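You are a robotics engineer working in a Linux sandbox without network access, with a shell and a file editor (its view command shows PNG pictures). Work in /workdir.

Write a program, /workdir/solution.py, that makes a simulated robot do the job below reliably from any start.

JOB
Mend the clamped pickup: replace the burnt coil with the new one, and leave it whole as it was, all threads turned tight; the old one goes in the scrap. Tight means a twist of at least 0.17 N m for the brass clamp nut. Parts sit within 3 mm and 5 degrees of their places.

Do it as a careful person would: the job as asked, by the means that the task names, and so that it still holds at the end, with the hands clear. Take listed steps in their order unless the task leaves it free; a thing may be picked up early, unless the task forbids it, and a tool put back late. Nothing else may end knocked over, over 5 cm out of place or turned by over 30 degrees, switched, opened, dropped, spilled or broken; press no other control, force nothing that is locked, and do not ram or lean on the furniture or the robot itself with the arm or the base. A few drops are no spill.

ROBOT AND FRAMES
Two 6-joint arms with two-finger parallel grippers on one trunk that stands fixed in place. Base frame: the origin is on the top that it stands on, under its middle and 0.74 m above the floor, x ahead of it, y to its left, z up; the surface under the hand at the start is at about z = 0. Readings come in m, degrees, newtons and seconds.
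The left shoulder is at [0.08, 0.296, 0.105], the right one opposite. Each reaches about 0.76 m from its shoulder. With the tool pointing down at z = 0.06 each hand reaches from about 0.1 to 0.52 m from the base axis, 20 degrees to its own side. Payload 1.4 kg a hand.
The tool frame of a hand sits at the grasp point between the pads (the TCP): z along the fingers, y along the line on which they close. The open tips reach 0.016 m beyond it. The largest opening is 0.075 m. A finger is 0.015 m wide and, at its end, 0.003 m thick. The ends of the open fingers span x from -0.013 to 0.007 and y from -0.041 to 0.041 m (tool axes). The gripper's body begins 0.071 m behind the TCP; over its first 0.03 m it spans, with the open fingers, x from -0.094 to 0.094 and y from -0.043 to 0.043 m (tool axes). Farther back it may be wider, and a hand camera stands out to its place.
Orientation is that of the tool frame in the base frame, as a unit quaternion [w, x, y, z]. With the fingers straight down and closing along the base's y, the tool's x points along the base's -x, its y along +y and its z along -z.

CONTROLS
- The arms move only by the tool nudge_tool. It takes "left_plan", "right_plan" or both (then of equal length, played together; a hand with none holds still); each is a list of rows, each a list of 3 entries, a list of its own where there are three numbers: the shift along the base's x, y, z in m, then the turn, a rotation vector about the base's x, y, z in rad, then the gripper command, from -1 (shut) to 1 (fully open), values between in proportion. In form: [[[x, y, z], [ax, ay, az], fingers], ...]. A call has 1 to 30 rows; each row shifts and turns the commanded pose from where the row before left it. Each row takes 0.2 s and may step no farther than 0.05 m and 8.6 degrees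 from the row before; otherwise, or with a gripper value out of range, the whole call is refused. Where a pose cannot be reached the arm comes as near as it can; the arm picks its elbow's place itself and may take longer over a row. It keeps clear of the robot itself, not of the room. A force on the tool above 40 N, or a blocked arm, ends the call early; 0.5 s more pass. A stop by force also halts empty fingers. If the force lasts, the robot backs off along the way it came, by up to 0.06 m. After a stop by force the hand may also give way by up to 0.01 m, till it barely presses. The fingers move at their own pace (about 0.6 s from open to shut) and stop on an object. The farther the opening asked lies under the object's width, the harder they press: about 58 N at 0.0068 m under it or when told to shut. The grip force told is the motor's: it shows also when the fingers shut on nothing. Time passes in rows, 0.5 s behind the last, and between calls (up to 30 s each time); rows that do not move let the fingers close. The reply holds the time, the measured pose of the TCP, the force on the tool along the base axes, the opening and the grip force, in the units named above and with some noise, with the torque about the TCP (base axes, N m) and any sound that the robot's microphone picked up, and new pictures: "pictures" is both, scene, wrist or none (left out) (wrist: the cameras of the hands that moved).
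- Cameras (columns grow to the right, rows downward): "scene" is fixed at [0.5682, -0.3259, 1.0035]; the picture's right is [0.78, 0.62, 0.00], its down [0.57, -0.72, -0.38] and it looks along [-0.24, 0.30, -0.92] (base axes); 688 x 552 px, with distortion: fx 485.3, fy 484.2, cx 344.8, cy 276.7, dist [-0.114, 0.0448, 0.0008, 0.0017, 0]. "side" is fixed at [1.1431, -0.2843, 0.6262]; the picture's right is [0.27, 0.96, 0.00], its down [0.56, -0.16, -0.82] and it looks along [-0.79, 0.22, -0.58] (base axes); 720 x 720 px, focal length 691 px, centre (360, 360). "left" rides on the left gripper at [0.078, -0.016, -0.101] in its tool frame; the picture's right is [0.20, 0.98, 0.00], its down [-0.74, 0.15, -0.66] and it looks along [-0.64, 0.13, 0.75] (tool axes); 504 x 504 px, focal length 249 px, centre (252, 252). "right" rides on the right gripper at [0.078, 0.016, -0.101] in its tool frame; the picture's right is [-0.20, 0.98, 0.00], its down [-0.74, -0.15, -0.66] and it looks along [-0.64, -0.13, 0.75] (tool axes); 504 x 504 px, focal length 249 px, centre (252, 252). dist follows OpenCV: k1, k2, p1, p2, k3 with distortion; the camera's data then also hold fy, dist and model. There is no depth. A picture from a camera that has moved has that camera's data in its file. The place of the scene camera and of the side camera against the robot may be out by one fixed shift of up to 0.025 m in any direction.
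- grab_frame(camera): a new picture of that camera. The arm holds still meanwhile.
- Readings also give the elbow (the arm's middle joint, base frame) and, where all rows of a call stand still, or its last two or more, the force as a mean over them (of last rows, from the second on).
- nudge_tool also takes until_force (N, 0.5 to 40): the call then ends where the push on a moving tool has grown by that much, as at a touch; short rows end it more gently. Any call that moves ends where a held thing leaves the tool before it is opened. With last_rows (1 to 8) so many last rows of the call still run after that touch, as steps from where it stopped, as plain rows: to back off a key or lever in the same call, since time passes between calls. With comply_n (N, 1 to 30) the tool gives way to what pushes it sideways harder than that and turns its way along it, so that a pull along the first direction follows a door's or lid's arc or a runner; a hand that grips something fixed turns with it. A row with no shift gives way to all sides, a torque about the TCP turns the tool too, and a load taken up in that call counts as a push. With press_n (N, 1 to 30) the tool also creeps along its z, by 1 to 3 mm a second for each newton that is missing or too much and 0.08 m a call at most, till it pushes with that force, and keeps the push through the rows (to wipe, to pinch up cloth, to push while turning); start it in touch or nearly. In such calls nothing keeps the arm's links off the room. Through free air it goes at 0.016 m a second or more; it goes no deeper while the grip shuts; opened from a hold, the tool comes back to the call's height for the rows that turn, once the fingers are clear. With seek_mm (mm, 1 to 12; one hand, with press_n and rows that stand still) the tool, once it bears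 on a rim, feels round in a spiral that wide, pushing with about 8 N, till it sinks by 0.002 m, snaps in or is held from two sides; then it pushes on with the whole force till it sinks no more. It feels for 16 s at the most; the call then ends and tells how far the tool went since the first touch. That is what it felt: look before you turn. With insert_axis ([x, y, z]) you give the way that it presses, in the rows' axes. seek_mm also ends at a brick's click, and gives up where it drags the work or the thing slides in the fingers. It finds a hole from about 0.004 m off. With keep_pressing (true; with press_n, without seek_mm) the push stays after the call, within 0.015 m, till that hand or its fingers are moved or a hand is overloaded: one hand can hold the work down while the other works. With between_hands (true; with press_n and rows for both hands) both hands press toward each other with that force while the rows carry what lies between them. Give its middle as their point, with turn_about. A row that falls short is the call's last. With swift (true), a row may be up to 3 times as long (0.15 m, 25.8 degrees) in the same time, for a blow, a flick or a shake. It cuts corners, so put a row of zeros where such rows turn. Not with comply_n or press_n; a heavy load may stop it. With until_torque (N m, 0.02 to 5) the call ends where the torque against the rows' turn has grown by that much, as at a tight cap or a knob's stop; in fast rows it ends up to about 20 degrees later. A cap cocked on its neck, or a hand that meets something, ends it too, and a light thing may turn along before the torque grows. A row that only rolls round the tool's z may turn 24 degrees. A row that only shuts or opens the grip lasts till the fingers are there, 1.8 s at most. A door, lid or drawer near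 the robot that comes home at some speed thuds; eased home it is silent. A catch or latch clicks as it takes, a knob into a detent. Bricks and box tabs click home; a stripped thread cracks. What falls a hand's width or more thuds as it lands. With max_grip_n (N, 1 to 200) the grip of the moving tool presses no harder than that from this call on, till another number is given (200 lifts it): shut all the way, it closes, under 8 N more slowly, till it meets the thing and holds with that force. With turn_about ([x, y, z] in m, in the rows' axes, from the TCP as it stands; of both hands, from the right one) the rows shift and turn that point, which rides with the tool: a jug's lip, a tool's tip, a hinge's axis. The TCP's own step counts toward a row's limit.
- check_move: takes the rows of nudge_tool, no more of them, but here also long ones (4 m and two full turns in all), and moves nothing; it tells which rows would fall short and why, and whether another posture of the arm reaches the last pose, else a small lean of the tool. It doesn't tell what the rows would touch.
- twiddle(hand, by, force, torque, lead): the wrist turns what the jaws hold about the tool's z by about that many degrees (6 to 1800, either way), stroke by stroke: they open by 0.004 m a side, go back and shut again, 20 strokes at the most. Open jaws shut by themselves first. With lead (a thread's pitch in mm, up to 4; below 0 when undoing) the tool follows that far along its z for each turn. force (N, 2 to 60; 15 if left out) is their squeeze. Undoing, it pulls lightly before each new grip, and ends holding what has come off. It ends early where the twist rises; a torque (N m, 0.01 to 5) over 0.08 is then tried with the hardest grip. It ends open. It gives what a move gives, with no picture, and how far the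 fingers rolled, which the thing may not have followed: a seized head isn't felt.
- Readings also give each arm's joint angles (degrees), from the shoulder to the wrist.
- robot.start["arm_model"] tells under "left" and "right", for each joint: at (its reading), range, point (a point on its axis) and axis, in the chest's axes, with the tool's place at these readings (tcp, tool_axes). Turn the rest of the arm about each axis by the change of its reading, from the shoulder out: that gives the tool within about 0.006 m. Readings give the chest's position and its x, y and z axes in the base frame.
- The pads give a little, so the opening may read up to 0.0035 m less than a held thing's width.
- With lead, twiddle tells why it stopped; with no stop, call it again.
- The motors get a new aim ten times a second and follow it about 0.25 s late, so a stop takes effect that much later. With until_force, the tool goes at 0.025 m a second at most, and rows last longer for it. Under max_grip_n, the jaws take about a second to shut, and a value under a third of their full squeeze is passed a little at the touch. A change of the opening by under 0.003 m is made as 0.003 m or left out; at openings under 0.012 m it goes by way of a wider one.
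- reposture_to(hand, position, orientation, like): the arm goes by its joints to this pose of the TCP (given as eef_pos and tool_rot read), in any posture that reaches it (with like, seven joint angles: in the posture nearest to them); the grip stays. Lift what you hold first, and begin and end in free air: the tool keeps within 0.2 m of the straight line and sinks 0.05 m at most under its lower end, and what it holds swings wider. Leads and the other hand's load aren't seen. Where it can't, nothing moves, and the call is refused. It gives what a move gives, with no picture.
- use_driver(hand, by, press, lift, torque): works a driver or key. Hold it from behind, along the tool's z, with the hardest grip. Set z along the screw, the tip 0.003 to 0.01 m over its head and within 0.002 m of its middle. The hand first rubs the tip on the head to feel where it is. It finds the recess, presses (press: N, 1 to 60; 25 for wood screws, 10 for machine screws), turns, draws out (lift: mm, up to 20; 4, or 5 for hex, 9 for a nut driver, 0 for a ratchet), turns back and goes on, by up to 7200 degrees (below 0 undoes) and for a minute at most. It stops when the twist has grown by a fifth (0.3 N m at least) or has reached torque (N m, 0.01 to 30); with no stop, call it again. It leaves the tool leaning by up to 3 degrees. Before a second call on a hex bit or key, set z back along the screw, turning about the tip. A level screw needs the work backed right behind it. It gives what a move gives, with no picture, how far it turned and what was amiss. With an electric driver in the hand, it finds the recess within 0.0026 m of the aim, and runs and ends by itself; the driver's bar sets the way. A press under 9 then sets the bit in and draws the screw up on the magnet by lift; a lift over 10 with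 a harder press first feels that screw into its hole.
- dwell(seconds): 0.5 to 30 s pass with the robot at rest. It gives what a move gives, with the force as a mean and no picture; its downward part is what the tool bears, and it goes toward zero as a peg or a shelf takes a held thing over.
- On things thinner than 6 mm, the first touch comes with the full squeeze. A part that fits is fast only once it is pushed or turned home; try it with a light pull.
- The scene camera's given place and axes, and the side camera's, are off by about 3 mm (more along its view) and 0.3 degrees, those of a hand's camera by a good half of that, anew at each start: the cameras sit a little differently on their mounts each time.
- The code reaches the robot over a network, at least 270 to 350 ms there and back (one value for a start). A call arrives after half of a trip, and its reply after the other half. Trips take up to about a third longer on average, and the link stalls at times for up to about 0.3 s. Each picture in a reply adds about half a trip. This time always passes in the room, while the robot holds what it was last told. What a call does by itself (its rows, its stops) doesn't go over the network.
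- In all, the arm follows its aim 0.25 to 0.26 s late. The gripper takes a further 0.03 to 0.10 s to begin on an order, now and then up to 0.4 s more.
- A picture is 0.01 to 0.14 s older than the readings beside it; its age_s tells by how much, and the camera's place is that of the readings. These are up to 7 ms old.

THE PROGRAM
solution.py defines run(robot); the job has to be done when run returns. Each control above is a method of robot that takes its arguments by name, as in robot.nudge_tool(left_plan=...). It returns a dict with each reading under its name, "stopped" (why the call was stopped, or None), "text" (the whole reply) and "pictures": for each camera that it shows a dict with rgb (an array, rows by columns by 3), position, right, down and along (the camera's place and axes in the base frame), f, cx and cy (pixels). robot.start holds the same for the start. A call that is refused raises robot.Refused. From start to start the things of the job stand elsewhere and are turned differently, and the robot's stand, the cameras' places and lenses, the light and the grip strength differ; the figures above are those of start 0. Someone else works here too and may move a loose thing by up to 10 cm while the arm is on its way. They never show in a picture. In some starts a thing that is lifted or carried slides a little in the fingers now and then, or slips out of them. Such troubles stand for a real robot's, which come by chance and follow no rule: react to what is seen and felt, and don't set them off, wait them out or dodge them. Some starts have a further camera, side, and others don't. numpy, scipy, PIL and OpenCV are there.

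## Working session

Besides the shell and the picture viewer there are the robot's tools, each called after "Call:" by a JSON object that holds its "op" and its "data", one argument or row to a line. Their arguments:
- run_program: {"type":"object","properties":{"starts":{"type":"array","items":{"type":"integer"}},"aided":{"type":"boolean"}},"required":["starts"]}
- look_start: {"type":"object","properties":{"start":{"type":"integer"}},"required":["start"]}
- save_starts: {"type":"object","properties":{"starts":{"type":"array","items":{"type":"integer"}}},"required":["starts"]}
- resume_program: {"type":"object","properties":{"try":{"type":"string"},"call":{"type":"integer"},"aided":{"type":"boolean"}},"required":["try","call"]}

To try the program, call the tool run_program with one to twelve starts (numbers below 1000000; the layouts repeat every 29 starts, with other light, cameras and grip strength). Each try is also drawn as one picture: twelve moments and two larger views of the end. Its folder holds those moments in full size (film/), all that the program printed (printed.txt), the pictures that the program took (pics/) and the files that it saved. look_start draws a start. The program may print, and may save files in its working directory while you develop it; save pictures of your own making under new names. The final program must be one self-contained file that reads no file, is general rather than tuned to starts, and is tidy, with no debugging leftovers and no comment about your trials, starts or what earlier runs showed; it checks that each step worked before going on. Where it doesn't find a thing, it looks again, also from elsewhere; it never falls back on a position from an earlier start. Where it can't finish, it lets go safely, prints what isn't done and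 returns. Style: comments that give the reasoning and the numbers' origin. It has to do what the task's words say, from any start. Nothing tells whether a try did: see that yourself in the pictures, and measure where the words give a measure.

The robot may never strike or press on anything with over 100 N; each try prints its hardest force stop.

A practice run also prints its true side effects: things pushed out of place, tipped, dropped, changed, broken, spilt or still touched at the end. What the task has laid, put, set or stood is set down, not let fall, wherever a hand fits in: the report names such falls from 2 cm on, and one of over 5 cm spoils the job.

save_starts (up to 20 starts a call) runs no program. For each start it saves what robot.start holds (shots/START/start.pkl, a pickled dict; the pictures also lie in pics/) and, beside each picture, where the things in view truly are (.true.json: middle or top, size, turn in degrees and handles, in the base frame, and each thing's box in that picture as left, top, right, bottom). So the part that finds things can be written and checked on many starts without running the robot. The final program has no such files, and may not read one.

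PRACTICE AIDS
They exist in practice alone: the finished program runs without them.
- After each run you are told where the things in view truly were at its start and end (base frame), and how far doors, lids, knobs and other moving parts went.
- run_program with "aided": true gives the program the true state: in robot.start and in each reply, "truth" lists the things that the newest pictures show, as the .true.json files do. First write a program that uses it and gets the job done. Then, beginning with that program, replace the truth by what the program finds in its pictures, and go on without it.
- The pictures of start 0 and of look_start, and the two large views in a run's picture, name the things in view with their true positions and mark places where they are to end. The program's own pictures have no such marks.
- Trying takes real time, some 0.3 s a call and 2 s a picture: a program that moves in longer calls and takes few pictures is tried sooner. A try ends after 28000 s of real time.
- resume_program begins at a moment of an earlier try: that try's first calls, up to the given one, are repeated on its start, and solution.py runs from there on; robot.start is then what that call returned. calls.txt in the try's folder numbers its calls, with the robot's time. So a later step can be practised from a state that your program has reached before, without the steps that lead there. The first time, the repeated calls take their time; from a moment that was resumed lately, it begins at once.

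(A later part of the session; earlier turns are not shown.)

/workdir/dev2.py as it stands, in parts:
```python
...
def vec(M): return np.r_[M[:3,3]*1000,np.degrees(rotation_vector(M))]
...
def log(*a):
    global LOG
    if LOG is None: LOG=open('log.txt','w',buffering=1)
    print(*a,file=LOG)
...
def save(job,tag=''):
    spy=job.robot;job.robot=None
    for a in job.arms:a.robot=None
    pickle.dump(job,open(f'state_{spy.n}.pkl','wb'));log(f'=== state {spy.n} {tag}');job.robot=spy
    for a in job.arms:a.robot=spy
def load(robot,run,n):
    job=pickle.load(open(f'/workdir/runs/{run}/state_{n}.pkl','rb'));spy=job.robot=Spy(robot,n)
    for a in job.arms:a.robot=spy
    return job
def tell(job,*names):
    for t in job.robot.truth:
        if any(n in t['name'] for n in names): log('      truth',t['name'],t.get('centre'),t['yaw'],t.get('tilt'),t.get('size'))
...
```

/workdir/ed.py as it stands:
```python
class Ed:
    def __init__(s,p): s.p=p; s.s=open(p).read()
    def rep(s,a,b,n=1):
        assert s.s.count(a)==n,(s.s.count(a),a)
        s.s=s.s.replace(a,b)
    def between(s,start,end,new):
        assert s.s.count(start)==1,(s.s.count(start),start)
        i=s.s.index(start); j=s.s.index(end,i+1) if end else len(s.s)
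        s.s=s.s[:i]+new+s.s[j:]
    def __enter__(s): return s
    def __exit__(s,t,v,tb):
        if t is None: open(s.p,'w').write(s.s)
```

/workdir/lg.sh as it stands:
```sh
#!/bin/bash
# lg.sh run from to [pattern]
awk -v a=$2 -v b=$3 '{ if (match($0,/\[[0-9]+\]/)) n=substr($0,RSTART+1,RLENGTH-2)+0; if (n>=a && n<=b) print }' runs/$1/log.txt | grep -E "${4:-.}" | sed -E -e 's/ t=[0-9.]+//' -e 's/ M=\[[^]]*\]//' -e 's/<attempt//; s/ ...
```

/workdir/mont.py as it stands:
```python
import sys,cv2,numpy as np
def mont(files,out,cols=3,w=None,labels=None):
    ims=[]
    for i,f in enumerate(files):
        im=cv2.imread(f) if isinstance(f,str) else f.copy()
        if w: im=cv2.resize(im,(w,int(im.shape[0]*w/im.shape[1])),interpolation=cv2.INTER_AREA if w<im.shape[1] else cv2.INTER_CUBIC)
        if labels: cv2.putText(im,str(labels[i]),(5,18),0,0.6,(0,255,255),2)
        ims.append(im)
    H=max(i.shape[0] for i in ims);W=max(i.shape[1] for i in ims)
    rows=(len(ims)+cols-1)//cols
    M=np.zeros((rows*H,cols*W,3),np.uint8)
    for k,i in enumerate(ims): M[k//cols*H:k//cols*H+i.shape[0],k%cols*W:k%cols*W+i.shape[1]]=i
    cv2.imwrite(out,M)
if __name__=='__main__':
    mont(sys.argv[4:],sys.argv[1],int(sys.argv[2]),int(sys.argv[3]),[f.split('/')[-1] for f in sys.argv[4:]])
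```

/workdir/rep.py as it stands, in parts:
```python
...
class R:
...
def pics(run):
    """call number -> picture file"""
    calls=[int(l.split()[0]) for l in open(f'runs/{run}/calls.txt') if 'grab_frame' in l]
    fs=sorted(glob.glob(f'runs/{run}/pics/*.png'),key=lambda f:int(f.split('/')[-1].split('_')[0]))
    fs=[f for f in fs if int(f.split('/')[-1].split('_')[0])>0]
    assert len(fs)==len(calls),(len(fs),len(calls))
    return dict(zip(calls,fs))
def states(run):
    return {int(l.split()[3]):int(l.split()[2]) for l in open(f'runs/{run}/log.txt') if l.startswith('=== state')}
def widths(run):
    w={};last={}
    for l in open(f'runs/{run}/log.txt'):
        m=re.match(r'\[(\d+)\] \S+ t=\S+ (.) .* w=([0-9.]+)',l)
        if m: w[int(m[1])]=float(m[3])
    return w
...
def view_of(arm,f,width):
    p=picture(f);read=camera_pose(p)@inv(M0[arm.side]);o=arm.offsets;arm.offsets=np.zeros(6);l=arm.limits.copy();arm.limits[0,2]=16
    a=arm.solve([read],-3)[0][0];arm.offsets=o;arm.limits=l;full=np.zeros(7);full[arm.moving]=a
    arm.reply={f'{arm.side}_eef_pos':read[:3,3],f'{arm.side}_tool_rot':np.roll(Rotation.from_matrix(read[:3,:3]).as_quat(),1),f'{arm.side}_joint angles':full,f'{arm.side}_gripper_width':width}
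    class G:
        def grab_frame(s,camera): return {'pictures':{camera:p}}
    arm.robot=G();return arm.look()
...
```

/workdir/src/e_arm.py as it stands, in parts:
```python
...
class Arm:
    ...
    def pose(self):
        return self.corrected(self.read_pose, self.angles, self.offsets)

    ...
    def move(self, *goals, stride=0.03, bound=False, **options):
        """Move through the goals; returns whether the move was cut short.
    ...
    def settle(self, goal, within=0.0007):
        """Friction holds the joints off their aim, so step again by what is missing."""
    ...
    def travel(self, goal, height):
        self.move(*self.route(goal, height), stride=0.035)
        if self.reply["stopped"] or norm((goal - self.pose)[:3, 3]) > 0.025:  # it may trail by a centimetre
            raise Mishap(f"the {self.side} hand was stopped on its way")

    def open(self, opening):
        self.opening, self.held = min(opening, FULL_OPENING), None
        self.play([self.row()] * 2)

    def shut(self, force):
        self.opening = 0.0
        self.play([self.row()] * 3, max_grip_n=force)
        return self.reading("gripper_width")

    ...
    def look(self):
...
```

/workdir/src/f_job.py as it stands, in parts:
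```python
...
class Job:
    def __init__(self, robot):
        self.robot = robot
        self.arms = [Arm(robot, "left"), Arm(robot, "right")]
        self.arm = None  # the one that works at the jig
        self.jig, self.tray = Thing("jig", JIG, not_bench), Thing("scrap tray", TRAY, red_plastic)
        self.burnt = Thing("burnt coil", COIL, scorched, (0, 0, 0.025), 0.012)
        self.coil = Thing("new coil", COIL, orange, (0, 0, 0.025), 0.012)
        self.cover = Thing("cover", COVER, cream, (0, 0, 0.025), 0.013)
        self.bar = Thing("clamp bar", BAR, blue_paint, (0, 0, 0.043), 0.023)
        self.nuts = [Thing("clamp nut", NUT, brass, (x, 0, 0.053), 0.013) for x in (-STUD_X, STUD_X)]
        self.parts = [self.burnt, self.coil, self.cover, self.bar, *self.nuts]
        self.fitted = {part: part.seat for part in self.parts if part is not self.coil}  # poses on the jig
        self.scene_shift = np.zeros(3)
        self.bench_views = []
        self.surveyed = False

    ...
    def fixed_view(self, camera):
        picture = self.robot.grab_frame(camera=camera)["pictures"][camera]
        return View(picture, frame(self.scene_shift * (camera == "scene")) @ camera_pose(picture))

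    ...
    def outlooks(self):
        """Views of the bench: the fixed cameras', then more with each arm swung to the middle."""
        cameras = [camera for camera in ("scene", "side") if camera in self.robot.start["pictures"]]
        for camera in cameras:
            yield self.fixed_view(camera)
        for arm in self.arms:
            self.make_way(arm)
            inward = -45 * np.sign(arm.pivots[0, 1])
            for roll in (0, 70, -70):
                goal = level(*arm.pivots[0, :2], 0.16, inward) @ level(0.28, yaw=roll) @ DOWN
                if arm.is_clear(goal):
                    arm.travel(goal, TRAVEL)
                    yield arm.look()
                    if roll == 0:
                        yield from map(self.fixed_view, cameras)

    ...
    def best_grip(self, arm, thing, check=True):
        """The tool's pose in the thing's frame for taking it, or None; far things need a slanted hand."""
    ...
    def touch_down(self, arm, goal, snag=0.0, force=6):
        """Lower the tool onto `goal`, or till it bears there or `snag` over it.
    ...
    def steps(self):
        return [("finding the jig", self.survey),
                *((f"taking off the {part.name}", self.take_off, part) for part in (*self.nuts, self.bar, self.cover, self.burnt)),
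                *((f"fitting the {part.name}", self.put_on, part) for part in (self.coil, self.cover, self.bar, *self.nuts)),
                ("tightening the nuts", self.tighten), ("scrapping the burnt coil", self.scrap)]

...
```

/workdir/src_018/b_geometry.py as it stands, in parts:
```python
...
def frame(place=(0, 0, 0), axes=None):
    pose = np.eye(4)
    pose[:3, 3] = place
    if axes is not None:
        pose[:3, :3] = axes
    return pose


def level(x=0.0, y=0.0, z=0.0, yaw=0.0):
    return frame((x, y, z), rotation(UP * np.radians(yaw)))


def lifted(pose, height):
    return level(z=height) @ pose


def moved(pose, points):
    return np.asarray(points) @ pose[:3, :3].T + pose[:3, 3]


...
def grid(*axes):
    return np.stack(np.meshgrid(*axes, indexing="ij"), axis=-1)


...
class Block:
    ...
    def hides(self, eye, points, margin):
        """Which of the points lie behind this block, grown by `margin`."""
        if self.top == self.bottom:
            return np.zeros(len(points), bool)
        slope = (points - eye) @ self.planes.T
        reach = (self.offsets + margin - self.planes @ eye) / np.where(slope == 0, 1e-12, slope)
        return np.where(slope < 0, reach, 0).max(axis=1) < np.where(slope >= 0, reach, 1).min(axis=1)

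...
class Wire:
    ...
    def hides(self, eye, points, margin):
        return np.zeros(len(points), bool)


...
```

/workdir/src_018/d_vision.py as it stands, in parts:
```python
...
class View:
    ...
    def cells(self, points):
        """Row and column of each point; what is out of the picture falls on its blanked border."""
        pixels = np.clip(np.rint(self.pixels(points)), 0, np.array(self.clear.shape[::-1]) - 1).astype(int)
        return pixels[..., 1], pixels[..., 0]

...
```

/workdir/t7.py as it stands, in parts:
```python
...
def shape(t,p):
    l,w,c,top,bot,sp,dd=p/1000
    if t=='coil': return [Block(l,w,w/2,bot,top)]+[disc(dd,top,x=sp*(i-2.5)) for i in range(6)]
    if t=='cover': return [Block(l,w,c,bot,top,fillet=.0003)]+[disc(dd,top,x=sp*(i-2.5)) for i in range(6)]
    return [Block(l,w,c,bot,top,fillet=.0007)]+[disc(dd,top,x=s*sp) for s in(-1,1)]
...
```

Call:
{"op": "resume_program", "data": {
  "try": "runs/022_start60",
  "call": 786
}}

```text
start 60: the program ran to its end; ended at 1874 s after 120 calls; force stops 0; side effects: none; picture: runs/024_start60/film.png
truly, at the start (base frame, m): potting jig middle [0.302, 0.216, 0.033], turned -119.0 degrees; magnet plate middle [0.302, 0.216, 0.028], turned -119.0 degrees; new coil middle [0.243, 0.061, 0.016], turned 139.0 degrees; cream pickup cover middle [0.302, 0.216, 0.034], turned -119.0 degrees; blue clamp bar middle [0.302, 0.216, 0.048], turned -119.0 degrees; brass clamp nut middle [0.332, 0.27, 0.059], turned -119.0 degrees; brass clamp nut middle [0.272, 0.162, 0.059], turned -119.0 degrees; scrap top [0.369, -0.284, 0.004], turned -115.0 degrees; scrap tray middle [0.369, -0.284, 0.013], turned -115.0 degrees; pickup leaflet middle [0.609, 0.078, 0.133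], turned -85.0 degrees; coil board middle [0.294, -0.022, 0.005], turned -89.0 degrees; blue cloth middle [0.366, 0.643, 0.019], its own corners [[0.316, 0.63, 0.001], [0.378, 0.555, 0.001], [0.385, 0.576, 0.063], [0.406, 0.781, 0.001]], 24% lying open
truly, at the end (base frame, m): potting jig middle [0.303, 0.216, 0.033], turned -119.0 degrees; magnet plate middle [0.302, 0.215, 0.028], turned -119.0 degrees; new coil middle [0.302, 0.215, 0.031], turned -119.0 degrees; cream pickup cover middle [0.303, 0.215, 0.034], turned -119.0 degrees; blue clamp bar middle [0.303, 0.216, 0.047], turned -119.0 degrees; brass clamp nut middle [0.333, 0.27, 0.058], turned -123.0 degrees; brass clamp nut middle [0.272, 0.162, 0.058], turned -84.0 degrees; burnt coil middle [0.178, 0.298, 0.007], turned -119.0 degrees; scrap top [0.369, -0.284, 0.004], turned -115.0 degrees; scrap tray middle [0.369, -0.284, 0.013], turned -115.0 degrees; pickup leaflet middle [0.609, 0.078, 0.133], turned -85.0 degrees; coil board middle [0.294, -0.022, 0.005], turned -89.0 degrees; blue cloth middle [0.366, 0.643, 0.019], its own corners [[0.316, 0.63, 0.001], [0.378, 0.555, 0.001], [0.385, 0.576, 0.063], [0.406, 0.781, 0.001]], 24% lying open
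Trying again: the scrap tray is nowhere to be seen.
Trying again: the scrap tray is nowhere to be seen.
Trying again: the scrap tray is nowhere to be seen.
Trying again: the scrap tray is nowhere to be seen.
Trying again: the scrap tray is nowhere to be seen.
FAILED scrapping the burnt coil Mishap('the scrap tray is nowhere to be seen')
```

Call:
{"op": "resume_program", "data": {
  "try": "runs/022_start65",
  "call": 526
}}

```text
start 65: the program ran to its end; ended at 1657 s after 274 calls; force stops 0; side effects: none; picture: runs/025_start65/film.png
truly, at the start (base frame, m): potting jig middle [0.199, -0.118, 0.033], turned 41.0 degrees; magnet plate middle [0.199, -0.118, 0.028], turned 41.0 degrees; new coil middle [0.333, -0.003, 0.007], turned 120.0 degrees; cream pickup cover middle [0.199, -0.118, 0.034], turned 41.0 degrees; blue clamp bar middle [0.199, -0.118, 0.048], turned 41.0 degrees; brass clamp nut middle [0.152, -0.158, 0.059], turned 41.0 degrees; brass clamp nut middle [0.246, -0.078, 0.059], turned 41.0 degrees; scrap top [0.8, 0.07, 0.004], turned 3.0 degrees; pickup leaflet middle [0.404, 0.333, 0.133], turned -7.0 degrees; coil board middle [0.54, -0.001, 0.005], turned 8.0 degrees
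truly, at the end (base frame, m): potting jig middle [0.199, -0.118, 0.033], turned 40.0 degrees; magnet plate middle [0.199, -0.118, 0.028], turned 40.0 degrees; new coil middle [0.198, -0.118, 0.031], turned -140.0 degrees; cream pickup cover middle [0.198, -0.118, 0.034], turned 40.0 degrees; blue clamp bar middle [0.199, -0.119, 0.047], turned 40.0 degrees; brass clamp nut middle [0.151, -0.158, 0.058], turned -5.0 degrees; brass clamp nut middle [0.246, -0.078, 0.058], turned 128.0 degrees; burnt coil middle [0.798, 0.061, 0.011], turned -73.0 degrees; scrap top [0.8, 0.07, 0.004], turned 3.0 degrees; pickup leaflet middle [0.404, 0.333, 0.133], turned -7.0 degrees; coil board middle [0.54, -0.001, 0.005], turned 8.0 degrees
done
```

```bash
cd /workdir; ls runs/023_start59/pics | grep -c scene; ls runs/024_start60/pics | grep -c scene; ls runs/025_start65/pics | grep -c scene; python3 - <<'E'
from ed import Ed
with Ed('src/f_job.py') as e:
    e.rep('''        cameras = [camera for camera in ("scene", "side") if camera in self.robot.start["pictures"]]
        for camera in cameras:
            yield self.fixed_view(camera)
''','''        yield from map(self.fixed_view, self.cameras)
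''')
    e.rep('''yield from map(self.fixed_view, cameras)''','''yield from map(self.fixed_view, self.cameras)''')
    e.rep('''        self.arm = None  # the one''','''        self.cameras = [camera for camera in ("scene", "side") if camera in robot.start["pictures"]]
        self.arm = None  # the one''')
with Ed('dev2.py') as e:
    e.rep('''    for a in job.arms:a.robot=spy
    return job''','''    for a in job.arms:a.robot=spy;a.limits[0,2]=LEAST_BEND
    job.__dict__.setdefault('cameras',['scene'])
    return job''')
E
```

```text
0
0
0
```

Call:
{"op": "resume_program", "data": {
  "try": "runs/022_start59",
  "call": 865
}}

```text
start 59: the program ran to its end; ended at 1757 s after 28 calls; force stops 0; side effects: none; picture: runs/026_start59/film.png
truly, at the start (base frame, m): potting jig middle [0.194, 0.048, 0.033], turned -51.0 degrees; magnet plate middle [0.194, 0.048, 0.028], turned -51.0 degrees; new coil middle [0.391, -0.051, 0.013], turned 60.0 degrees; cream pickup cover middle [0.194, 0.048, 0.034], turned -51.0 degrees; blue clamp bar middle [0.194, 0.048, 0.048], turned -51.0 degrees; brass clamp nut middle [0.155, 0.096, 0.059], turned -51.0 degrees; brass clamp nut middle [0.234, 0.0, 0.059], turned -51.0 degrees; scrap top [0.788, 0.058, 0.004], turned 19.0 degrees; pickup leaflet middle [0.366, 0.343, 0.133], turned -1.0 degrees; coil board middle [0.53, -0.005, 0.005], turned 0.0 degrees; scrap tray middle [0.788, 0.058, 0.013], turned 19.0 degrees
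truly, at the end (base frame, m): potting jig middle [0.195, 0.05, 0.033], turned -52.0 degrees; magnet plate middle [0.195, 0.049, 0.028], turned -52.0 degrees; cream pickup cover middle [0.195, 0.05, 0.034], turned -53.0 degrees; blue clamp bar middle [0.193, 0.05, 0.047], turned -52.0 degrees; brass clamp nut middle [0.157, 0.099, 0.058], turned -165.0 degrees; brass clamp nut middle [0.233, 0.001, 0.058], turned -100.0 degrees; burnt coil middle [0.782, 0.041, 0.011], turned 70.0 degrees; scrap top [0.788, 0.058, 0.004], turned 19.0 degrees; pickup leaflet middle [0.366, 0.343, 0.133], turned -1.0 degrees; coil board middle [0.534, -0.009, 0.005], turned 0.0 degrees
done
```

Call:
{"op": "resume_program", "data": {
  "try": "runs/022_start60",
  "call": 786
}}

```text
start 60: the program ran to its end; ended at 1721 s after 47 calls; force stops 0; side effects: none; picture: runs/027_start60/film.png
truly, at the start (base frame, m): potting jig middle [0.302, 0.216, 0.033], turned -119.0 degrees; magnet plate middle [0.302, 0.216, 0.028], turned -119.0 degrees; new coil middle [0.243, 0.061, 0.016], turned 139.0 degrees; cream pickup cover middle [0.302, 0.216, 0.034], turned -119.0 degrees; blue clamp bar middle [0.302, 0.216, 0.048], turned -119.0 degrees; brass clamp nut middle [0.332, 0.27, 0.059], turned -119.0 degrees; brass clamp nut middle [0.272, 0.162, 0.059], turned -119.0 degrees; scrap top [0.369, -0.284, 0.004], turned -115.0 degrees; scrap tray middle [0.369, -0.284, 0.013], turned -115.0 degrees; pickup leaflet middle [0.609, 0.078, 0.133], turned -85.0 degrees; coil board middle [0.294, -0.022, 0.005], turned -89.0 degrees; blue cloth middle [0.366, 0.643, 0.019], its own corners [[0.316, 0.63, 0.001], [0.378, 0.555, 0.001], [0.385, 0.576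, 0.063], [0.406, 0.781, 0.001]], 24% lying open
truly, at the end (base frame, m): potting jig middle [0.303, 0.216, 0.033], turned -119.0 degrees; magnet plate middle [0.302, 0.215, 0.028], turned -119.0 degrees; cream pickup cover middle [0.303, 0.215, 0.034], turned -119.0 degrees; blue clamp bar middle [0.303, 0.216, 0.047], turned -119.0 degrees; brass clamp nut middle [0.333, 0.27, 0.058], turned -123.0 degrees; brass clamp nut middle [0.272, 0.162, 0.058], turned -84.0 degrees; burnt coil middle [0.364, -0.283, 0.011], turned -116.0 degrees; scrap top [0.363, -0.282, 0.004], turned -115.0 degrees; scrap tray middle [0.363, -0.282, 0.013], turned -115.0 degrees; pickup leaflet middle [0.609, 0.078, 0.133], turned -85.0 degrees; coil board middle [0.294, -0.022, 0.005], turned -89.0 degrees; blue cloth middle [0.366, 0.643, 0.019], its own corners [[0.316, 0.63, 0.001], [0.378, 0.555, 0.001], [0.385, 0.576, 0.063], [0.406, 0.781, 0.001]], 24% lying open
done
```

```bash
cd /workdir; W=150 ./lg.sh 027_start60 812 840 | grep -v check | tail -28; W=150 ./lg.sh 026_start59 880 895 | tail -12
```

```text
 [812] see burnt coil 0.84 at [141. 74.8 1.2] yaw -7.4 tilt 2.6
[813] settle<take<fetch r p=[138. 77. 37.8] F=[0.0, 0.3, 1.3] w=0.0521 j7=79.9 el=85.7
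 [814] see burnt coil 0.86 at [141.1 76.6 1.9] yaw -7.6 tilt 2.2
[815] settle<take<fetch r p=[139.4 77.3 20.4] F=[-0.2, -0.7, 1.0] w=0.0521 j7=79.9 el=88.0
[816] shut<take<fetch r p=[140.4 77.6 19.3] F=[2.1, 3.4, 2.5] w=0.0291 j7=79.5 el=88.2
[817] lift<take<fetch r p=[142.1 77.9 33.2] F=[1.2, 3.5, -0.7] w=0.0291 j7=79.5 el=85.8
 [818] held burnt coil 0.90 at [141.9 75.9 16. ] yaw -8.4 tilt 2.6
[820] travel<scrap r p=[ 313.3 -292.1 94.3] F=[-0.3, 0.8, 0.2] w=0.0291 j7=-52.0 el=109.8
 [821] held burnt coil 0.88 at [ 314.4 -292.8 77. ] yaw 60.9 tilt 1.1
 [821] see scrap tray 0.99 at [ 370. -285.7 -15. ] yaw 62.9 tilt 4.9
[823] travel<scrap r p=[ 368.1 -284.3 46.6] F=[0.2, 0.7, -0.2] w=0.0291 j7=-53.1 el=104.8
 [824] held burnt coil 0.84 at [ 369.3 -285. 29.3] yaw 62.0 tilt 1.1
 [824] see scrap tray 1.00 at [ 370.1 -284.8 -9.1] yaw 64.3 tilt 2.9
[825] settle<scrap r p=[ 369.4 -284.2 37.4] F=[-0.6, -0.4, 0.9] w=0.0291 j7=-54.5 el=106.0
[826] touch_down<scrap r p=[ 368.8 -284.6 19.7] F=[-0.3, -0.7, 1.9] w=0.0291 j7=-54.5 el=108.8 STOP9 force on the t
[827] touch_down<scrap r p=[ 368.8 -284.8 19.7] F=[0.9, 0.8, 1.3] w=0.0291 j7=-54.4 el=108.8 STOP4 force on the t
[828] touch_down<scrap r p=[ 368.7 -284.9 19.6] F=[-1.3, 0.9, 2.0] w=0.0291 j7=-54.4 el=108.9 STOP5 force on the t
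[829] open<let_go<scrap r p=[ 372.2 -286.8 20.3] F=[0.5, 0.1, 3.9] w=0.0521 j7=-54.5 el=108.9
[830] let_go<scrap r p=[ 368.2 -285.4 87. ] F=[-0.8, -0.1, -1.3] w=0.0521 j7=-54.4 el=98.2
 [831] see scrap tray 0.73 at [ 369.5 -283.1 -11.1] yaw 65.1 tilt 2.9
 area 1.1027960526315788
=== state 831 12 scrapping the burnt coil
[832] clear_hands<withdraw<full r p=[ 369.1 -284.7 105.1] F=[0.5, -0.5, -0.7] w=0.0521 j7=-54.3 el=94.2
[833] travel<send_home<withdraw r p=[ 396. -297.1 133.2] F=[-2.3, 0.4, -1.3] w=0.0521 j7=0.3 el=73.8
[884] settle<scrap l p=[762.2 59.9 78.8] F=[-4.9, 1.5, -1.1] w=0.0292 j7=105.0 el=40.5
[885] settle<scrap l p=[764.6 60.7 87.6] F=[-2.6, 0.8, -1.0] w=0.0292 j7=104.9 el=39.3
[886] settle<scrap l p=[764.7 60.9 87.4] F=[-3.5, 0.7, 0.3] w=0.0292 j7=104.9 el=39.3
[887] settle<scrap l p=[763.4 60.5 84.6] F=[3.4, -1.0, -1.9] w=0.0292 j7=104.9 el=40.0
[888] touch_down<scrap l p=[764.1 60.2 67.3] F=[-5.6, 1.6, -0.1] w=0.0292 j7=104.7 el=40.3 STOP8 force on the t
[889] touch_down<scrap l p=[763.4 59.2 56.3] F=[4.9, -1.8, -1.2] w=0.0292 j7=104.6 el=42.6
[890] open<let_go<scrap l p=[764.2 60. 57.1] F=[-4.4, 1.4, 0.7] w=0.0522 j7=104.6 el=42.3
[891] let_go<scrap l p=[734.1 69.3 102. ] F=[4.8, -1.2, -0.8] w=0.0522 j7=104.5 el=60.8
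 [892] see scrap tray 1.10 at [805.9 68.9 -2.7] yaw 18.9 tilt 0.1
 area 0.41817434210526316
=== state 892 12 scrapping the burnt coil
[893] travel<send_home<withdraw l p=[387.1 218.9 137.7] F=[0.4, -0.3, -0.9] w=0.0522 j7=12.1 el=71.9
```

```bash
cd /workdir; for s in 3 7 12 25; do echo "== $s"; grep -A6 -E "^DROP" runs/018_start$s/log.txt | grep -E "^DROP|truth" | grep -v "potting" | sed -E 's/ +/ /g; s/ None.*//' | awk '/^DROP/{printf "\n%s ->",$0;next}{printf " %s;",$0}' | sed 's/truth//g; s/brass clamp//g' | cut -c1-210; echo; grep MISHAP runs/018_start$s/log.txt | sed 's/ *MISHAP //' | uniq -c | tr -s ' ' | tr '\n' ';'; echo; done
```

```text
== 3

DROP clamp nut from [228.8 285. 86.3] ->    nut [0.286, 0.419, 0.059] -109.0 0 [0.025, 0.025, 0.012];    nut [0.176, 0.069, 0.012] -106.0 90 [0.025, 0.025, 0.012];
DROP clamp bar from [230.2 363.8 86.6] ->   blue clamp bar [0.198, 0.388, 0.005] -100.0 0 [0.148, 0.022, 0.01];
DROP cover from [281.1 347.8 90.5] ->   cream pickup cover [0.321, 0.353, 0.017] -108.0 150 [0.088, 0.038, 0.018];

 1 the clamp nut slipped out of the fingers; 2 the clamp nut is not where it was; 1 the clamp bar slipped out of the fingers; 1 the cover slipped out of the fingers; 6 the fingers missed the burnt coil;
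== 7

DROP clamp nut from [ 171.5 -223.9 88.1] ->    nut [0.188, -0.221, 0.006] -128.0 0 [0.025, 0.025, 0.012];    nut [0.246, -0.078, 0.059] 41.0 0 [0.025, 0.025, 0.012];
DROP clamp nut from [270. -15.2 27.3] ->    nut [0.188, -0.221, 0.006] -128.0 0 [0.025, 0.025, 0.012];    nut [0.284, -0.013, 0.006] -132.0 0 [0.025, 0.025, 0.012];
DROP clamp bar from [ 186.9 -118.9 86.6] ->   blue clamp bar [0.198, -0.118, 0.048] 41.0 0 [0.148, 0.022, 0.01];
DROP burnt coil from [ 220.4 -113. 88.1] ->   new coil [0.333, -0.003, 0.007] 120.0 0 [0.079, 0.03, 0.013];   burnt coil [0.267, -0.142, 0.007] 60.0 180 [0.079, 0.03, 0.013];   coil board [0.54, -0.001, 0.005] 

 2 the clamp nut slipped out of the fingers; 1 the clamp nut is not where it was; 1 the clamp bar slipped out of the fingers; 1 the burnt coil slipped out of the fingers; 5 the fingers missed the burnt coil;
== 12

DROP clamp nut from [253.9 150. 27. ] ->    nut [0.336, 0.328, 0.059] -112.0 0 [0.025, 0.025, 0.012];    nut [0.244, 0.154, 0.006] 130.0 0 [0.025, 0.025, 0.012];
DROP clamp nut from [389.9 390.8 26.9] ->    nut [0.378, 0.391, 0.006] 93.0 0 [0.025, 0.025, 0.012];    nut [0.244, 0.154, 0.006] 130.0 0 [0.025, 0.025, 0.012];
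DROP clamp bar from [242.3 301.2 86.8] ->   blue clamp bar [0.231, 0.302, 0.005] -111.0 0 [0.148, 0.022, 0.01];
DROP cover from [374.3 257.4 86.5] ->   cream pickup cover [0.413, 0.206, 0.009] -130.0 180 [0.088, 0.038, 0.018];
DROP burnt coil from [284. 405. 86.] ->   new coil [0.29, 0.109, 0.013] 15.0 18 [0.079, 0.03, 0.013];   burnt coil [0.27, 0.399, 0.012] -111.0 8 [0.079, 0.03, 0.013];   coil board [0.295, -0.03, 0.005] -90.0 0 
DROP cover from [324.7 282.1 71.3] ->   cream pickup cover [0.312, 0.272, 0.047] -112.0 180 [0.088, 0.038, 0.018];
DROP clamp bar from [281.8 289.8 87.7] ->   blue clamp bar [0.263, 0.297, 0.005] -105.0 0 [0.148, 0.022, 0.01];

 2 the clamp nut slipped out of the fingers; 1 the clamp nut is not where it was; 1 the clamp bar slipped out of the fingers; 1 the cover slipped out of the fingers; 1 the cover is not where it was; 1 the burnt coil slipped out of the fingers; 1 the cover slipped out of the fingers; 1 the clamp bar is not where it was; 1 the clamp bar slipped out of the fingers; 4 the fingers missed the clamp bar;
== 25

DROP clamp nut from [134.1 195.5 26.4] ->    nut [0.272, 0.348, 0.059] -124.0 0 [0.025, 0.025, 0.012];    nut [0.143, 0.195, 0.006] 27.0 0 [0.025, 0.025, 0.012];
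DROP clamp nut from [261.6 352.3 87.5] ->    nut [0.272, 0.348, 0.065] 62.0 0 [0.025, 0.025, 0.012];    nut [0.143, 0.195, 0.006] 27.0 0 [0.025, 0.025, 0.012];
DROP clamp bar from [220.1 319.7 86. ] ->   blue clamp bar [0.197, 0.339, 0.005] -128.0 180 [0.148, 0.022, 0.01];
DROP cover from [228.5 299.6 64.3] ->   cream pickup cover [0.238, 0.297, 0.034] -124.0 0 [0.088, 0.038, 0.018];
DROP new coil from [163.6 -39.4 81.8] ->   new coil [0.164, -0.036, 0.007] 71.0 0 [0.079, 0.03, 0.013];   burnt coil [0.218, 0.148, 0.007] -169.0 0 [0.079, 0.03, 0.013];   coil board [0.305, -0.11, 0.005] -96.0
DROP cover from [300.6 226.1 63. ] ->   cream pickup cover [0.309, 0.222, 0.009] -146.0 0 [0.088, 0.038, 0.018];

 2 the clamp nut slipped out of the fingers; 1 the clamp bar slipped out of the fingers; 1 the cover slipped out of the fingers; 1 the new coil slipped out of the fingers; 1 the fingers missed the new coil; 1 the new coil is not where it was; 1 the cover slipped out of the fingers; 1 the fingers missed the clamp bar; 5 the left hand cannot get at the clamp bar;
```

```bash
cd /workdir; python3 - <<'E'
import glob,os
from mont import *
fs=[]
for s in (3,7,12,25):
    P=sorted([f for f in glob.glob(f'runs/018_start{s}/pics/*.png') if 'scene' not in f and 'side' not in f],key=lambda f:int(os.path.basename(f).split('_')[0]))
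    fs+= [P[-8],P[-3],P[-1]]
mont([cv2.imread(f)[:380] for f in fs],'v/a.png',3,470,[f.split('/')[1][4:]+' '+os.path.basename(f)[:-4] for f in fs])
E
```

```text
(no output)
```

View /workdir/v/a.png

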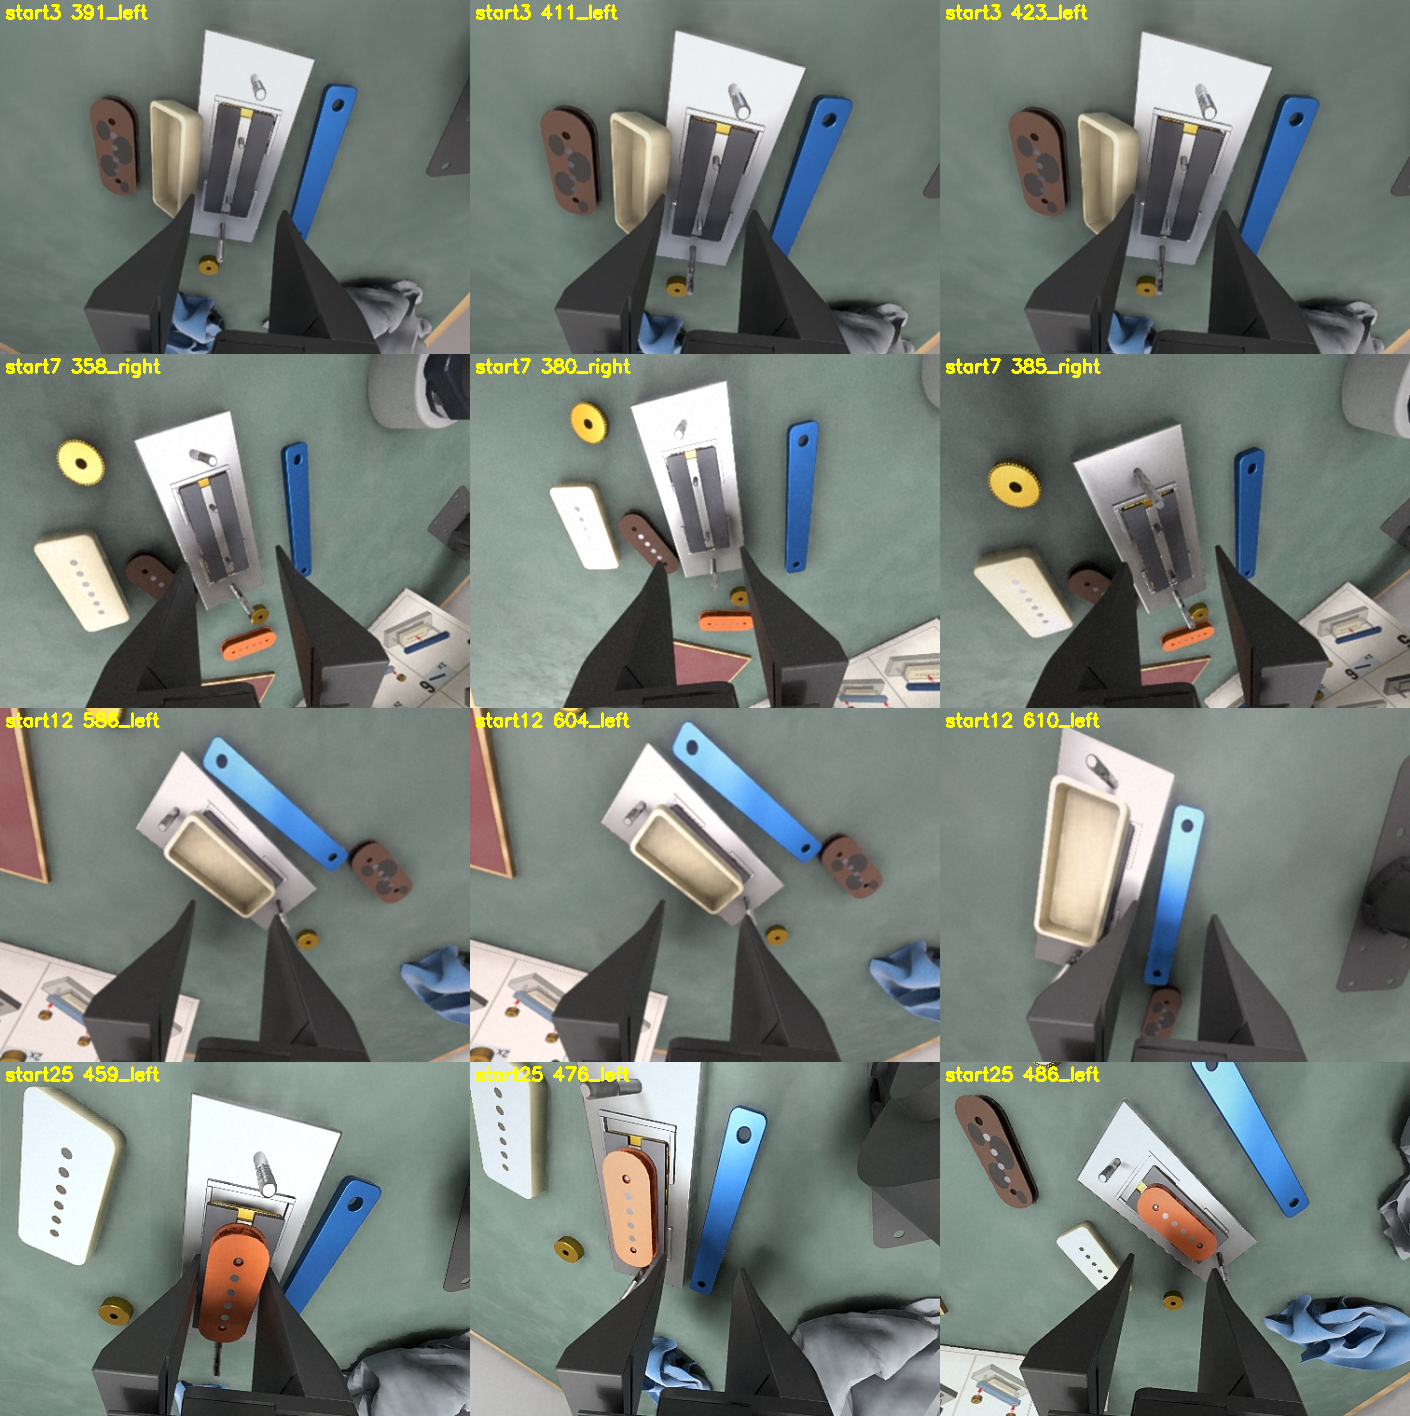

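```bash
cd /workdir; grep "=== state" runs/022_start64/log.txt | tr '\n' ';'; python3 - <<'E'
from rep import *
job=load(R(),'022_start64',states('022_start64')[5]);print(job.arms[0].limits, job.arms[0].rest)
for p in job.parts: print(p.name,None if p.pose is None else vec(p.pose))
E
cat > solution.py <<'E'
import sys;sys.path.insert(0,'/workdir')
from dev2 import *
import re
def run(robot):
    n=[int(l.split()[2]) for l in open('/workdir/runs/022_start64/log.txt') if l.startswith('=== state')][5]
    job=load(robot,'022_start64',n);arm=job.arm
    for part in (job.bar,job.cover,job.burnt):
        job.robot.grab_frame(camera='scene');tell(job,part.name.split()[-1])
        grip=job.best_grip(arm,part);goal=part.pose@lifted(grip,part.height-0.002)
        arm.shut(GRIP);arm.travel(lifted(goal,0.02),TRAVEL);job.see(arm,arm.look(),part,True);goal=part.pose@lifted(grip,part.height-0.002)
        arm.settle(lifted(goal,0.008));job.touch_down(arm,goal,force=4)
        away=part.pose[:3,1]*np.sign(part.pose[:3,1]@(part.pose[:3,3]-job.jig.pose[:3,3]))
        start=arm.pose
        arm.move(lifted(start,-0.001),frame(0.03*away)@lifted(start,-0.001),stride=0.004)
        arm.move(lifted(arm.pose,0.05));job.robot.grab_frame(camera='scene');tell(job,part.name.split()[-1])
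E
```

```text
=== state 21 0 finding the jig;=== state 121 1 taking off the clamp nut;=== state 219 2 taking off the clamp nut;=== state 239 3 taking off the clamp bar;=== state 262 4 taking off the cover;=== state 282 5 taking off the burnt coil;=== state 308 6 fitting the new coil;=== state 336 7 fitting the cover;=== state 383 8 fitting the clamp bar;=== state 469 9 fitting the clamp nut;=== state 561 10 fitting the clamp nut;=== state 781 11 tightening the nuts;=== state 831 12 scrapping the burnt coil;[[-148.  -88.   29.  -88.    2. -118.]
 [ 173.  118.  175.   88.  178.  118.]] [ 0.2 24.5 77.1 77.9 89.7  0.5]
burnt coil [360.2 390.5  -0.7  -0.   -0.1 117.1]
new coil None
cover [194.4 195.1  -1.5   0.2  -0.  117.7]
clamp bar [301.  374.1  -3.1  -0.9   0.2 116.8]
clamp nut [285.2 225.2  -1.8  -0.1   0.1 -53.4]
clamp nut [149.3 465.9   2.4  -0.    0.1 -11.3]
```

Call:
{"op": "resume_program", "data": {
  "try": "runs/022_start64",
  "call": 282,
  "aided": true
}}

```text
start 64: the program ran to its end; ended at 722 s after 38 calls; force stops 0; side effects: none; picture: runs/028_start64/film.png
truly, at the start (base frame, m): potting jig middle [0.232, 0.341, 0.033], turned -63.0 degrees; magnet plate middle [0.232, 0.341, 0.028], turned -63.0 degrees; new coil middle [0.22, 0.071, 0.014], turned 65.0 degrees; cream pickup cover middle [0.232, 0.341, 0.034], turned -63.0 degrees; blue clamp bar middle [0.232, 0.341, 0.048], turned -63.0 degrees; brass clamp nut middle [0.204, 0.396, 0.059], turned -63.0 degrees; brass clamp nut middle [0.26, 0.285, 0.059], turned -63.0 degrees; scrap top [0.344, -0.3, 0.004], turned -84.0 degrees; scrap tray middle [0.344, -0.3, 0.013], turned -84.0 degrees; pickup leaflet middle [0.609, 0.188, 0.133], turned -95.0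 degrees; coil board middle [0.301, -0.057, 0.005], turned -84.0 degrees; blue cloth middle [0.366, 0.643, 0.019], its own corners [[0.316, 0.63, 0.001], [0.378, 0.555, 0.001], [0.385, 0.576, 0.063], [0.406, 0.781, 0.001]], 24% lying open
truly, at the end (base frame, m): potting jig middle [0.232, 0.34, 0.033], turned -63.0 degrees; magnet plate middle [0.232, 0.34, 0.028], turned -63.0 degrees; new coil middle [0.22, 0.071, 0.014], turned 65.0 degrees; cream pickup cover middle [0.19, 0.181, 0.009], turned -63.0 degrees; blue clamp bar middle [0.327, 0.375, 0.005], turned -61.0 degrees; brass clamp nut middle [0.166, 0.46, 0.006], turned 148.0 degrees; brass clamp nut middle [0.3, 0.219, 0.006], turned 150.0 degrees; burnt coil middle [0.384, 0.387, 0.007], turned -62.0 degrees; scrap top [0.344, -0.3, 0.004], turned -84.0 degrees; scrap tray middle [0.344, -0.3, 0.013], turned -84.0 degrees; blue cloth middle [0.366, 0.643, 0.019], its own corners [[0.316, 0.63, 0.001], [0.378, 0.555, 0.001], [0.385, 0.576, 0.063], [0.406, 0.781, 0.001]], 24% lying open; pickup leaflet middle [0.609, 0.188, 0.133], turned -95.0 degrees; coil board middle [0.301, -0.057, 0.005], turned -84.0 degrees; grey t-shirt middle [0.115, 0.656, 0.041], its own corners (two of the hem, then the upper outer ends) [[-0.021, 0.7, 0.002], [0.115, 0.674, 0.001], [0.029, 0.579, 0.003], [0.045, 0.735, 0.001]], the middle of its top edge [0.254, 0.647, 0.009], 13% lying open
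```

```bash
cd /workdir; r=$(ls runs | tail -1); W=150 ./lg.sh $r 0 9999 "truth|touch_down|\] run" | grep -v "new coil\|board"
```

```text
 truth blue clamp bar [0.316, 0.367, 0.005] -63.0 0 [0.148, 0.022, 0.01]
[291] touch_down<<module> l p=[314.7 371. 27.1] F=[-3.5, -1.5, -0.3] w=0.0 j7=-68.1 el=124.6 STOP4 force on the t
[292] run<<module><_run_code l p=[335.5 384.8 26.7] F=[-1.9, -1.5, 3.4] w=0.0 j7=-69.8 el=118.1
[293] run<<module><_run_code l p=[340.5 385.6 76.1] F=[-0.1, -0.3, -2.4] w=0.0 j7=-70.0 el=110.2
 truth blue clamp bar [0.327, 0.375, 0.005] -61.0 0 [0.148, 0.022, 0.01]
 truth cream pickup cover [0.209, 0.19, 0.009] -62.0 0 [0.088, 0.038, 0.018]
[304] touch_down<<module> l p=[198.2 180.9 33.6] F=[0.6, -1.2, 0.6] w=0.0 j7=-16.6 el=134.7 STOP5 force on the t
[305] run<<module><_run_code l p=[173.3 168.6 33.5] F=[2.2, -2.3, 4.4] w=0.0 j7=-9.0 el=136.3
[306] run<<module><_run_code l p=[171.6 166.9 81.8] F=[0.5, -0.3, -2.2] w=0.0 j7=-8.9 el=127.0
 truth cream pickup cover [0.19, 0.181, 0.009] -63.0 0 [0.088, 0.038, 0.018]
 truth burnt coil [0.376, 0.382, 0.007] -63.0 0 [0.079, 0.03, 0.013]
[317] touch_down<<module> l p=[373.7 387.2 30.1] F=[3.0, -0.8, 2.9] w=0.0 j7=-69.4 el=109.3 STOP5 force on the t
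[318] run<<module><_run_code l p=[398.3 401.3 29.8] F=[-3.0, -1.2, 0.9] w=0.0 j7=-70.7 el=101.6
[319] run<<module><_run_code l p=[399.7 402.1 78.2] F=[-1.3, -1.6, -1.9] w=0.0 j7=-70.8 el=93.6
 truth burnt coil [0.384, 0.387, 0.007] -62.0 0 [0.079, 0.03, 0.013]
```

```bash
cd /workdir; grep -nE "DROP|MISHAP|=== state|fitted|see (cover|new coil|burnt)" runs/018_start25/log.txt | awk -F: '{$1="";print}' | sed -n '/taking off the cover/,$p' | tr -s ' ' | cut -c1-120 | head -48; echo; grep -E "DROP|MISHAP|=== state|see (burnt)|held burnt" runs/018_start3/log.txt | sed -n '/taking off the cover/,$p' | tr -s ' ' | cut -c1-120 | head -14
```

```text
 === state 297 4 taking off the cover
 [315] see burnt coil 1.15 at [209. 150. 2.2] yaw 11.2 tilt 0.2
 === state 315 5 taking off the burnt coil
 [323] see new coil 0.91 at [ 272.5 -218.8 15.8] yaw 101.7 tilt 9.9
 [326] see new coil 0.90 at [ 269.7 -217.7 16.9] yaw 101.3 tilt 9.9
 DROP new coil from [163.6 -39.4 81.8]
 MISHAP the new coil slipped out of the fingers
 [342] see new coil 0.66 at [211.7 306.3 23.9] yaw 58.1 tilt 21.5
 [345] see new coil 0.63 at [211.1 304.6 22.5] yaw 56.7 tilt 21.4
 [348] see new coil 0.64 at [209.6 304.9 23. ] yaw 57.5 tilt 21.4
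 MISHAP the fingers missed the new coil
 [355] see new coil 0.65 at [208.7 306.4 18.6] yaw 56.2 tilt 1.8
 [358] see new coil 0.42 at [210.4 306. 16.9] yaw 56.1 tilt 0.1
 MISHAP the new coil is not where it was
 [364] see new coil 1.19 at [157.6 -35. 7.5] yaw 70.8 tilt 2.1
 [367] see new coil 1.20 at [156.4 -35.3 8.5] yaw 70.9 tilt 0.9
 [385] fitted new coil 0.98 at [228.2 299.9 25.7] yaw -123.7 tilt 0.3 rel [ 0.6 -0.2 24.8 0.2 0.2 179.9]
 === state 385 6 fitting the new coil
 [388] see cover 1.09 at [299.5 224.9 1. ] yaw 33.8 tilt 0.2
 [390] see cover 1.00 at [299.8 225.8 0.8] yaw 33.9 tilt 0.4
 DROP cover from [300.6 226.1 63. ]
 MISHAP the cover slipped out of the fingers
 [404] see cover 0.68 at [220.8 301.4 28.7] yaw 54.5 tilt 18.0
 [407] see cover 0.93 at [224.2 294.4 17.1] yaw 55.0 tilt 3.6
 [410] see cover 0.83 at [226.3 294.4 14.8] yaw 55.6 tilt 0.1
 [430] fitted cover 0.65 at [227.4 297.7 21. ] yaw 55.7 tilt 0.7 rel [-1.3 -0.7 20.8 -0.2 1. -0.5]
 === state 430 7 fitting the cover
 MISHAP the fingers missed the clamp bar
 MISHAP the left hand cannot get at the clamp bar
 MISHAP the left hand cannot get at the clamp bar
 MISHAP the left hand cannot get at the clamp bar
 MISHAP the left hand cannot get at the clamp bar
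 MISHAP the left hand cannot get at the clamp bar

=== state 327 4 taking off the cover
 MISHAP the fingers missed the burnt coil
 MISHAP the fingers missed the burnt coil
 MISHAP the fingers missed the burnt coil
 MISHAP the fingers missed the burnt coil
 MISHAP the fingers missed the burnt coil
 MISHAP the fingers missed the burnt coil
```

```bash
cd /workdir; cat > t11.py <<'E'
from rep import *
def face(thing,pose,inset=0.003):
    b=thing.shape[0];P=grid(steps(b.size[0]/2-inset,0.003),steps(b.size[1]/2-inset,0.003),b.top).reshape(-1,3)
    return moved(pose,P[b.hides(np.array([0,0,1.]),P-UP*0.004,-inset+0.0005)])
D={}
runs=[r for r in sorted(os.listdir('runs')) if r[:3] in('016','017','022') and os.path.exists(f'runs/{r}/log.txt') and r not in('016_start0','016_start28')]
for run in runs:
    st=states(run)
    if 10 not in st: continue
    P=pics(run);W=widths(run);job=load(R(),run,st[10]);names={p.name:p for p in job.parts}
    for l in open(f'runs/{run}/log.txt'):
        m=re.match(r'\s+\[(\d+)\] (see|fitted) (.*) ([0-9.]+) at \[(.*?)\] yaw (\S+) tilt (\S+)',l)
        if not m: continue
        n=int(m[1]);name=m[3]
        if n not in P or float(m[4])<0.5: continue
        arm=job.arms['right' in P[n]];pose=level(*np.array(m[5].split(),float)/1000,float(m[6]))
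        step=1+max([k for k in st if st[k]<n],default=-1)
        if name=='jig' and step in(5,6,7) :
            v=view_of(arm,P[n],W[max(k for k in W if k<n)])
            if W[max(k for k in W if k<n)]<0.04: continue
            pts=face(job.coil,pose@job.coil.seat);key='seat%d'%step
        elif name in names and not(name=='clamp nut' and m[2]=='fitted'):
            v=view_of(arm,P[n],W[max(k for k in W if k<n)]);pts=face(names[name],pose);key=name
        else: continue
        c=v.cells(pts);ok=v.clear[c]>0
        if ok.sum()>10: D.setdefault(key,[]).append((run,n,np.array([a[c][ok] for a in v.colours])))
    # bare magnets: picture at the end of lining up the coil is covered, so use the survey of the jig from step 6 or 5
pickle.dump(D,open('faces.pkl','wb'))
tests={'burnt coil':scorched,'new coil':orange,'cover':cream,'clamp bar':blue_paint,'clamp nut':brass}
for k,L in D.items():
    print(k,len(L),'median rbl pct',np.percentile([np.median(x[2],axis=1) for x in L],[0,5,50,95,100],axis=0).T.round(2).tolist())
    for t,f in tests.items():
        if t==k or k.startswith('seat') or True:
            s=np.array([f(*x[2]).mean() for x in L])
            if t==k or s.max()>0.2: print('    ',t,(np.percentile(s,[0,2,10,50,90,100])*100).round().astype(int).tolist(),[L[i][:2] for i in np.argsort(s)[:3]] if t==k else '')
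E
time python3 t11.py
```

```text
clamp nut 91 median rbl pct [[-0.53, 0.33, 0.38, 0.41, 0.42], [-1.27, -1.19, -1.02, -0.92, 0.54], [0.34, 0.46, 0.82, 1.43, 1.78]]
     clamp bar [0, 0, 0, 0, 0, 84] 
     clamp nut [0, 100, 100, 100, 100, 100] [('017_start0', 525), ('016_start1', 130), ('016_start1', 401)]
clamp bar 56 median rbl pct [[-0.64, -0.62, -0.6, -0.55, -0.51], [0.51, 0.55, 0.57, 0.61, 0.62], [0.65, 0.7, 0.91, 1.25, 1.46]]
     clamp bar [89, 91, 93, 99, 100, 100] [('017_start0', 511), ('022_start65', 349), ('017_start0', 357)]
cover 56 median rbl pct [[0.05, 0.09, 0.15, 0.17, 0.17], [-0.1, -0.09, -0.07, -0.02, 0.03], [1.05, 1.14, 1.47, 1.75, 1.9]]
     burnt coil [0, 0, 0, 2, 3, 31] 
     cover [34, 37, 45, 82, 97, 98] [('022_start65', 318), ('022_start65', 301), ('017_start21', 309)]
burnt coil 75 median rbl pct [[0.08, 0.31, 0.33, 0.35, 0.35], [-0.07, -0.07, -0.06, -0.02, 0.05], [0.27, 0.28, 0.48, 0.62, 0.76]]
     burnt coil [47, 66, 85, 97, 99, 100] [('017_start0', 1223), ('017_start0', 1220), ('022_start87', 394)]
new coil 65 median rbl pct [[0.24, 0.44, 0.76, 0.83, 0.85], [-0.54, -0.51, -0.41, -0.22, -0.07], [0.75, 0.88, 1.22, 1.62, 1.7]]
     new coil [22, 42, 93, 97, 98, 99] [('017_start8', 270), ('022_start59', 296), ('017_start8', 272)]
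     cover [0, 0, 0, 0, 3, 52] 
seat5 26 median rbl pct [[0.27, 0.28, 0.32, 0.61, 0.83], [-0.5, -0.24, -0.05, 0.0, 0.02], [0.36, 0.41, 0.49, 0.88, 1.12]]
     burnt coil [2, 3, 77, 96, 100, 100] 
     new coil [0, 0, 0, 0, 0, 98] 
seat6 14 median rbl pct [[0.15, 0.16, 0.75, 0.78, 0.78], [-0.43, -0.42, -0.34, -0.1, -0.08], [0.86, 1.02, 1.21, 1.52, 1.58]]
     new coil [0, 0, 28, 95, 96, 97] 
     cover [0, 0, 0, 0, 36, 57] 
seat7 14 median rbl pct [[-0.59, -0.58, 0.16, 0.17, 0.17], [-0.09, -0.09, -0.07, 0.57, 0.58], [0.8, 0.85, 1.34, 1.56, 1.65]]
     burnt coil [0, 0, 1, 4, 7, 22] 
     cover [4, 4, 13, 62, 91, 94] 
     clamp bar [0, 0, 0, 0, 64, 91] 
real	0m14.850s
user	0m13.608s
sys	0m0.454s
```

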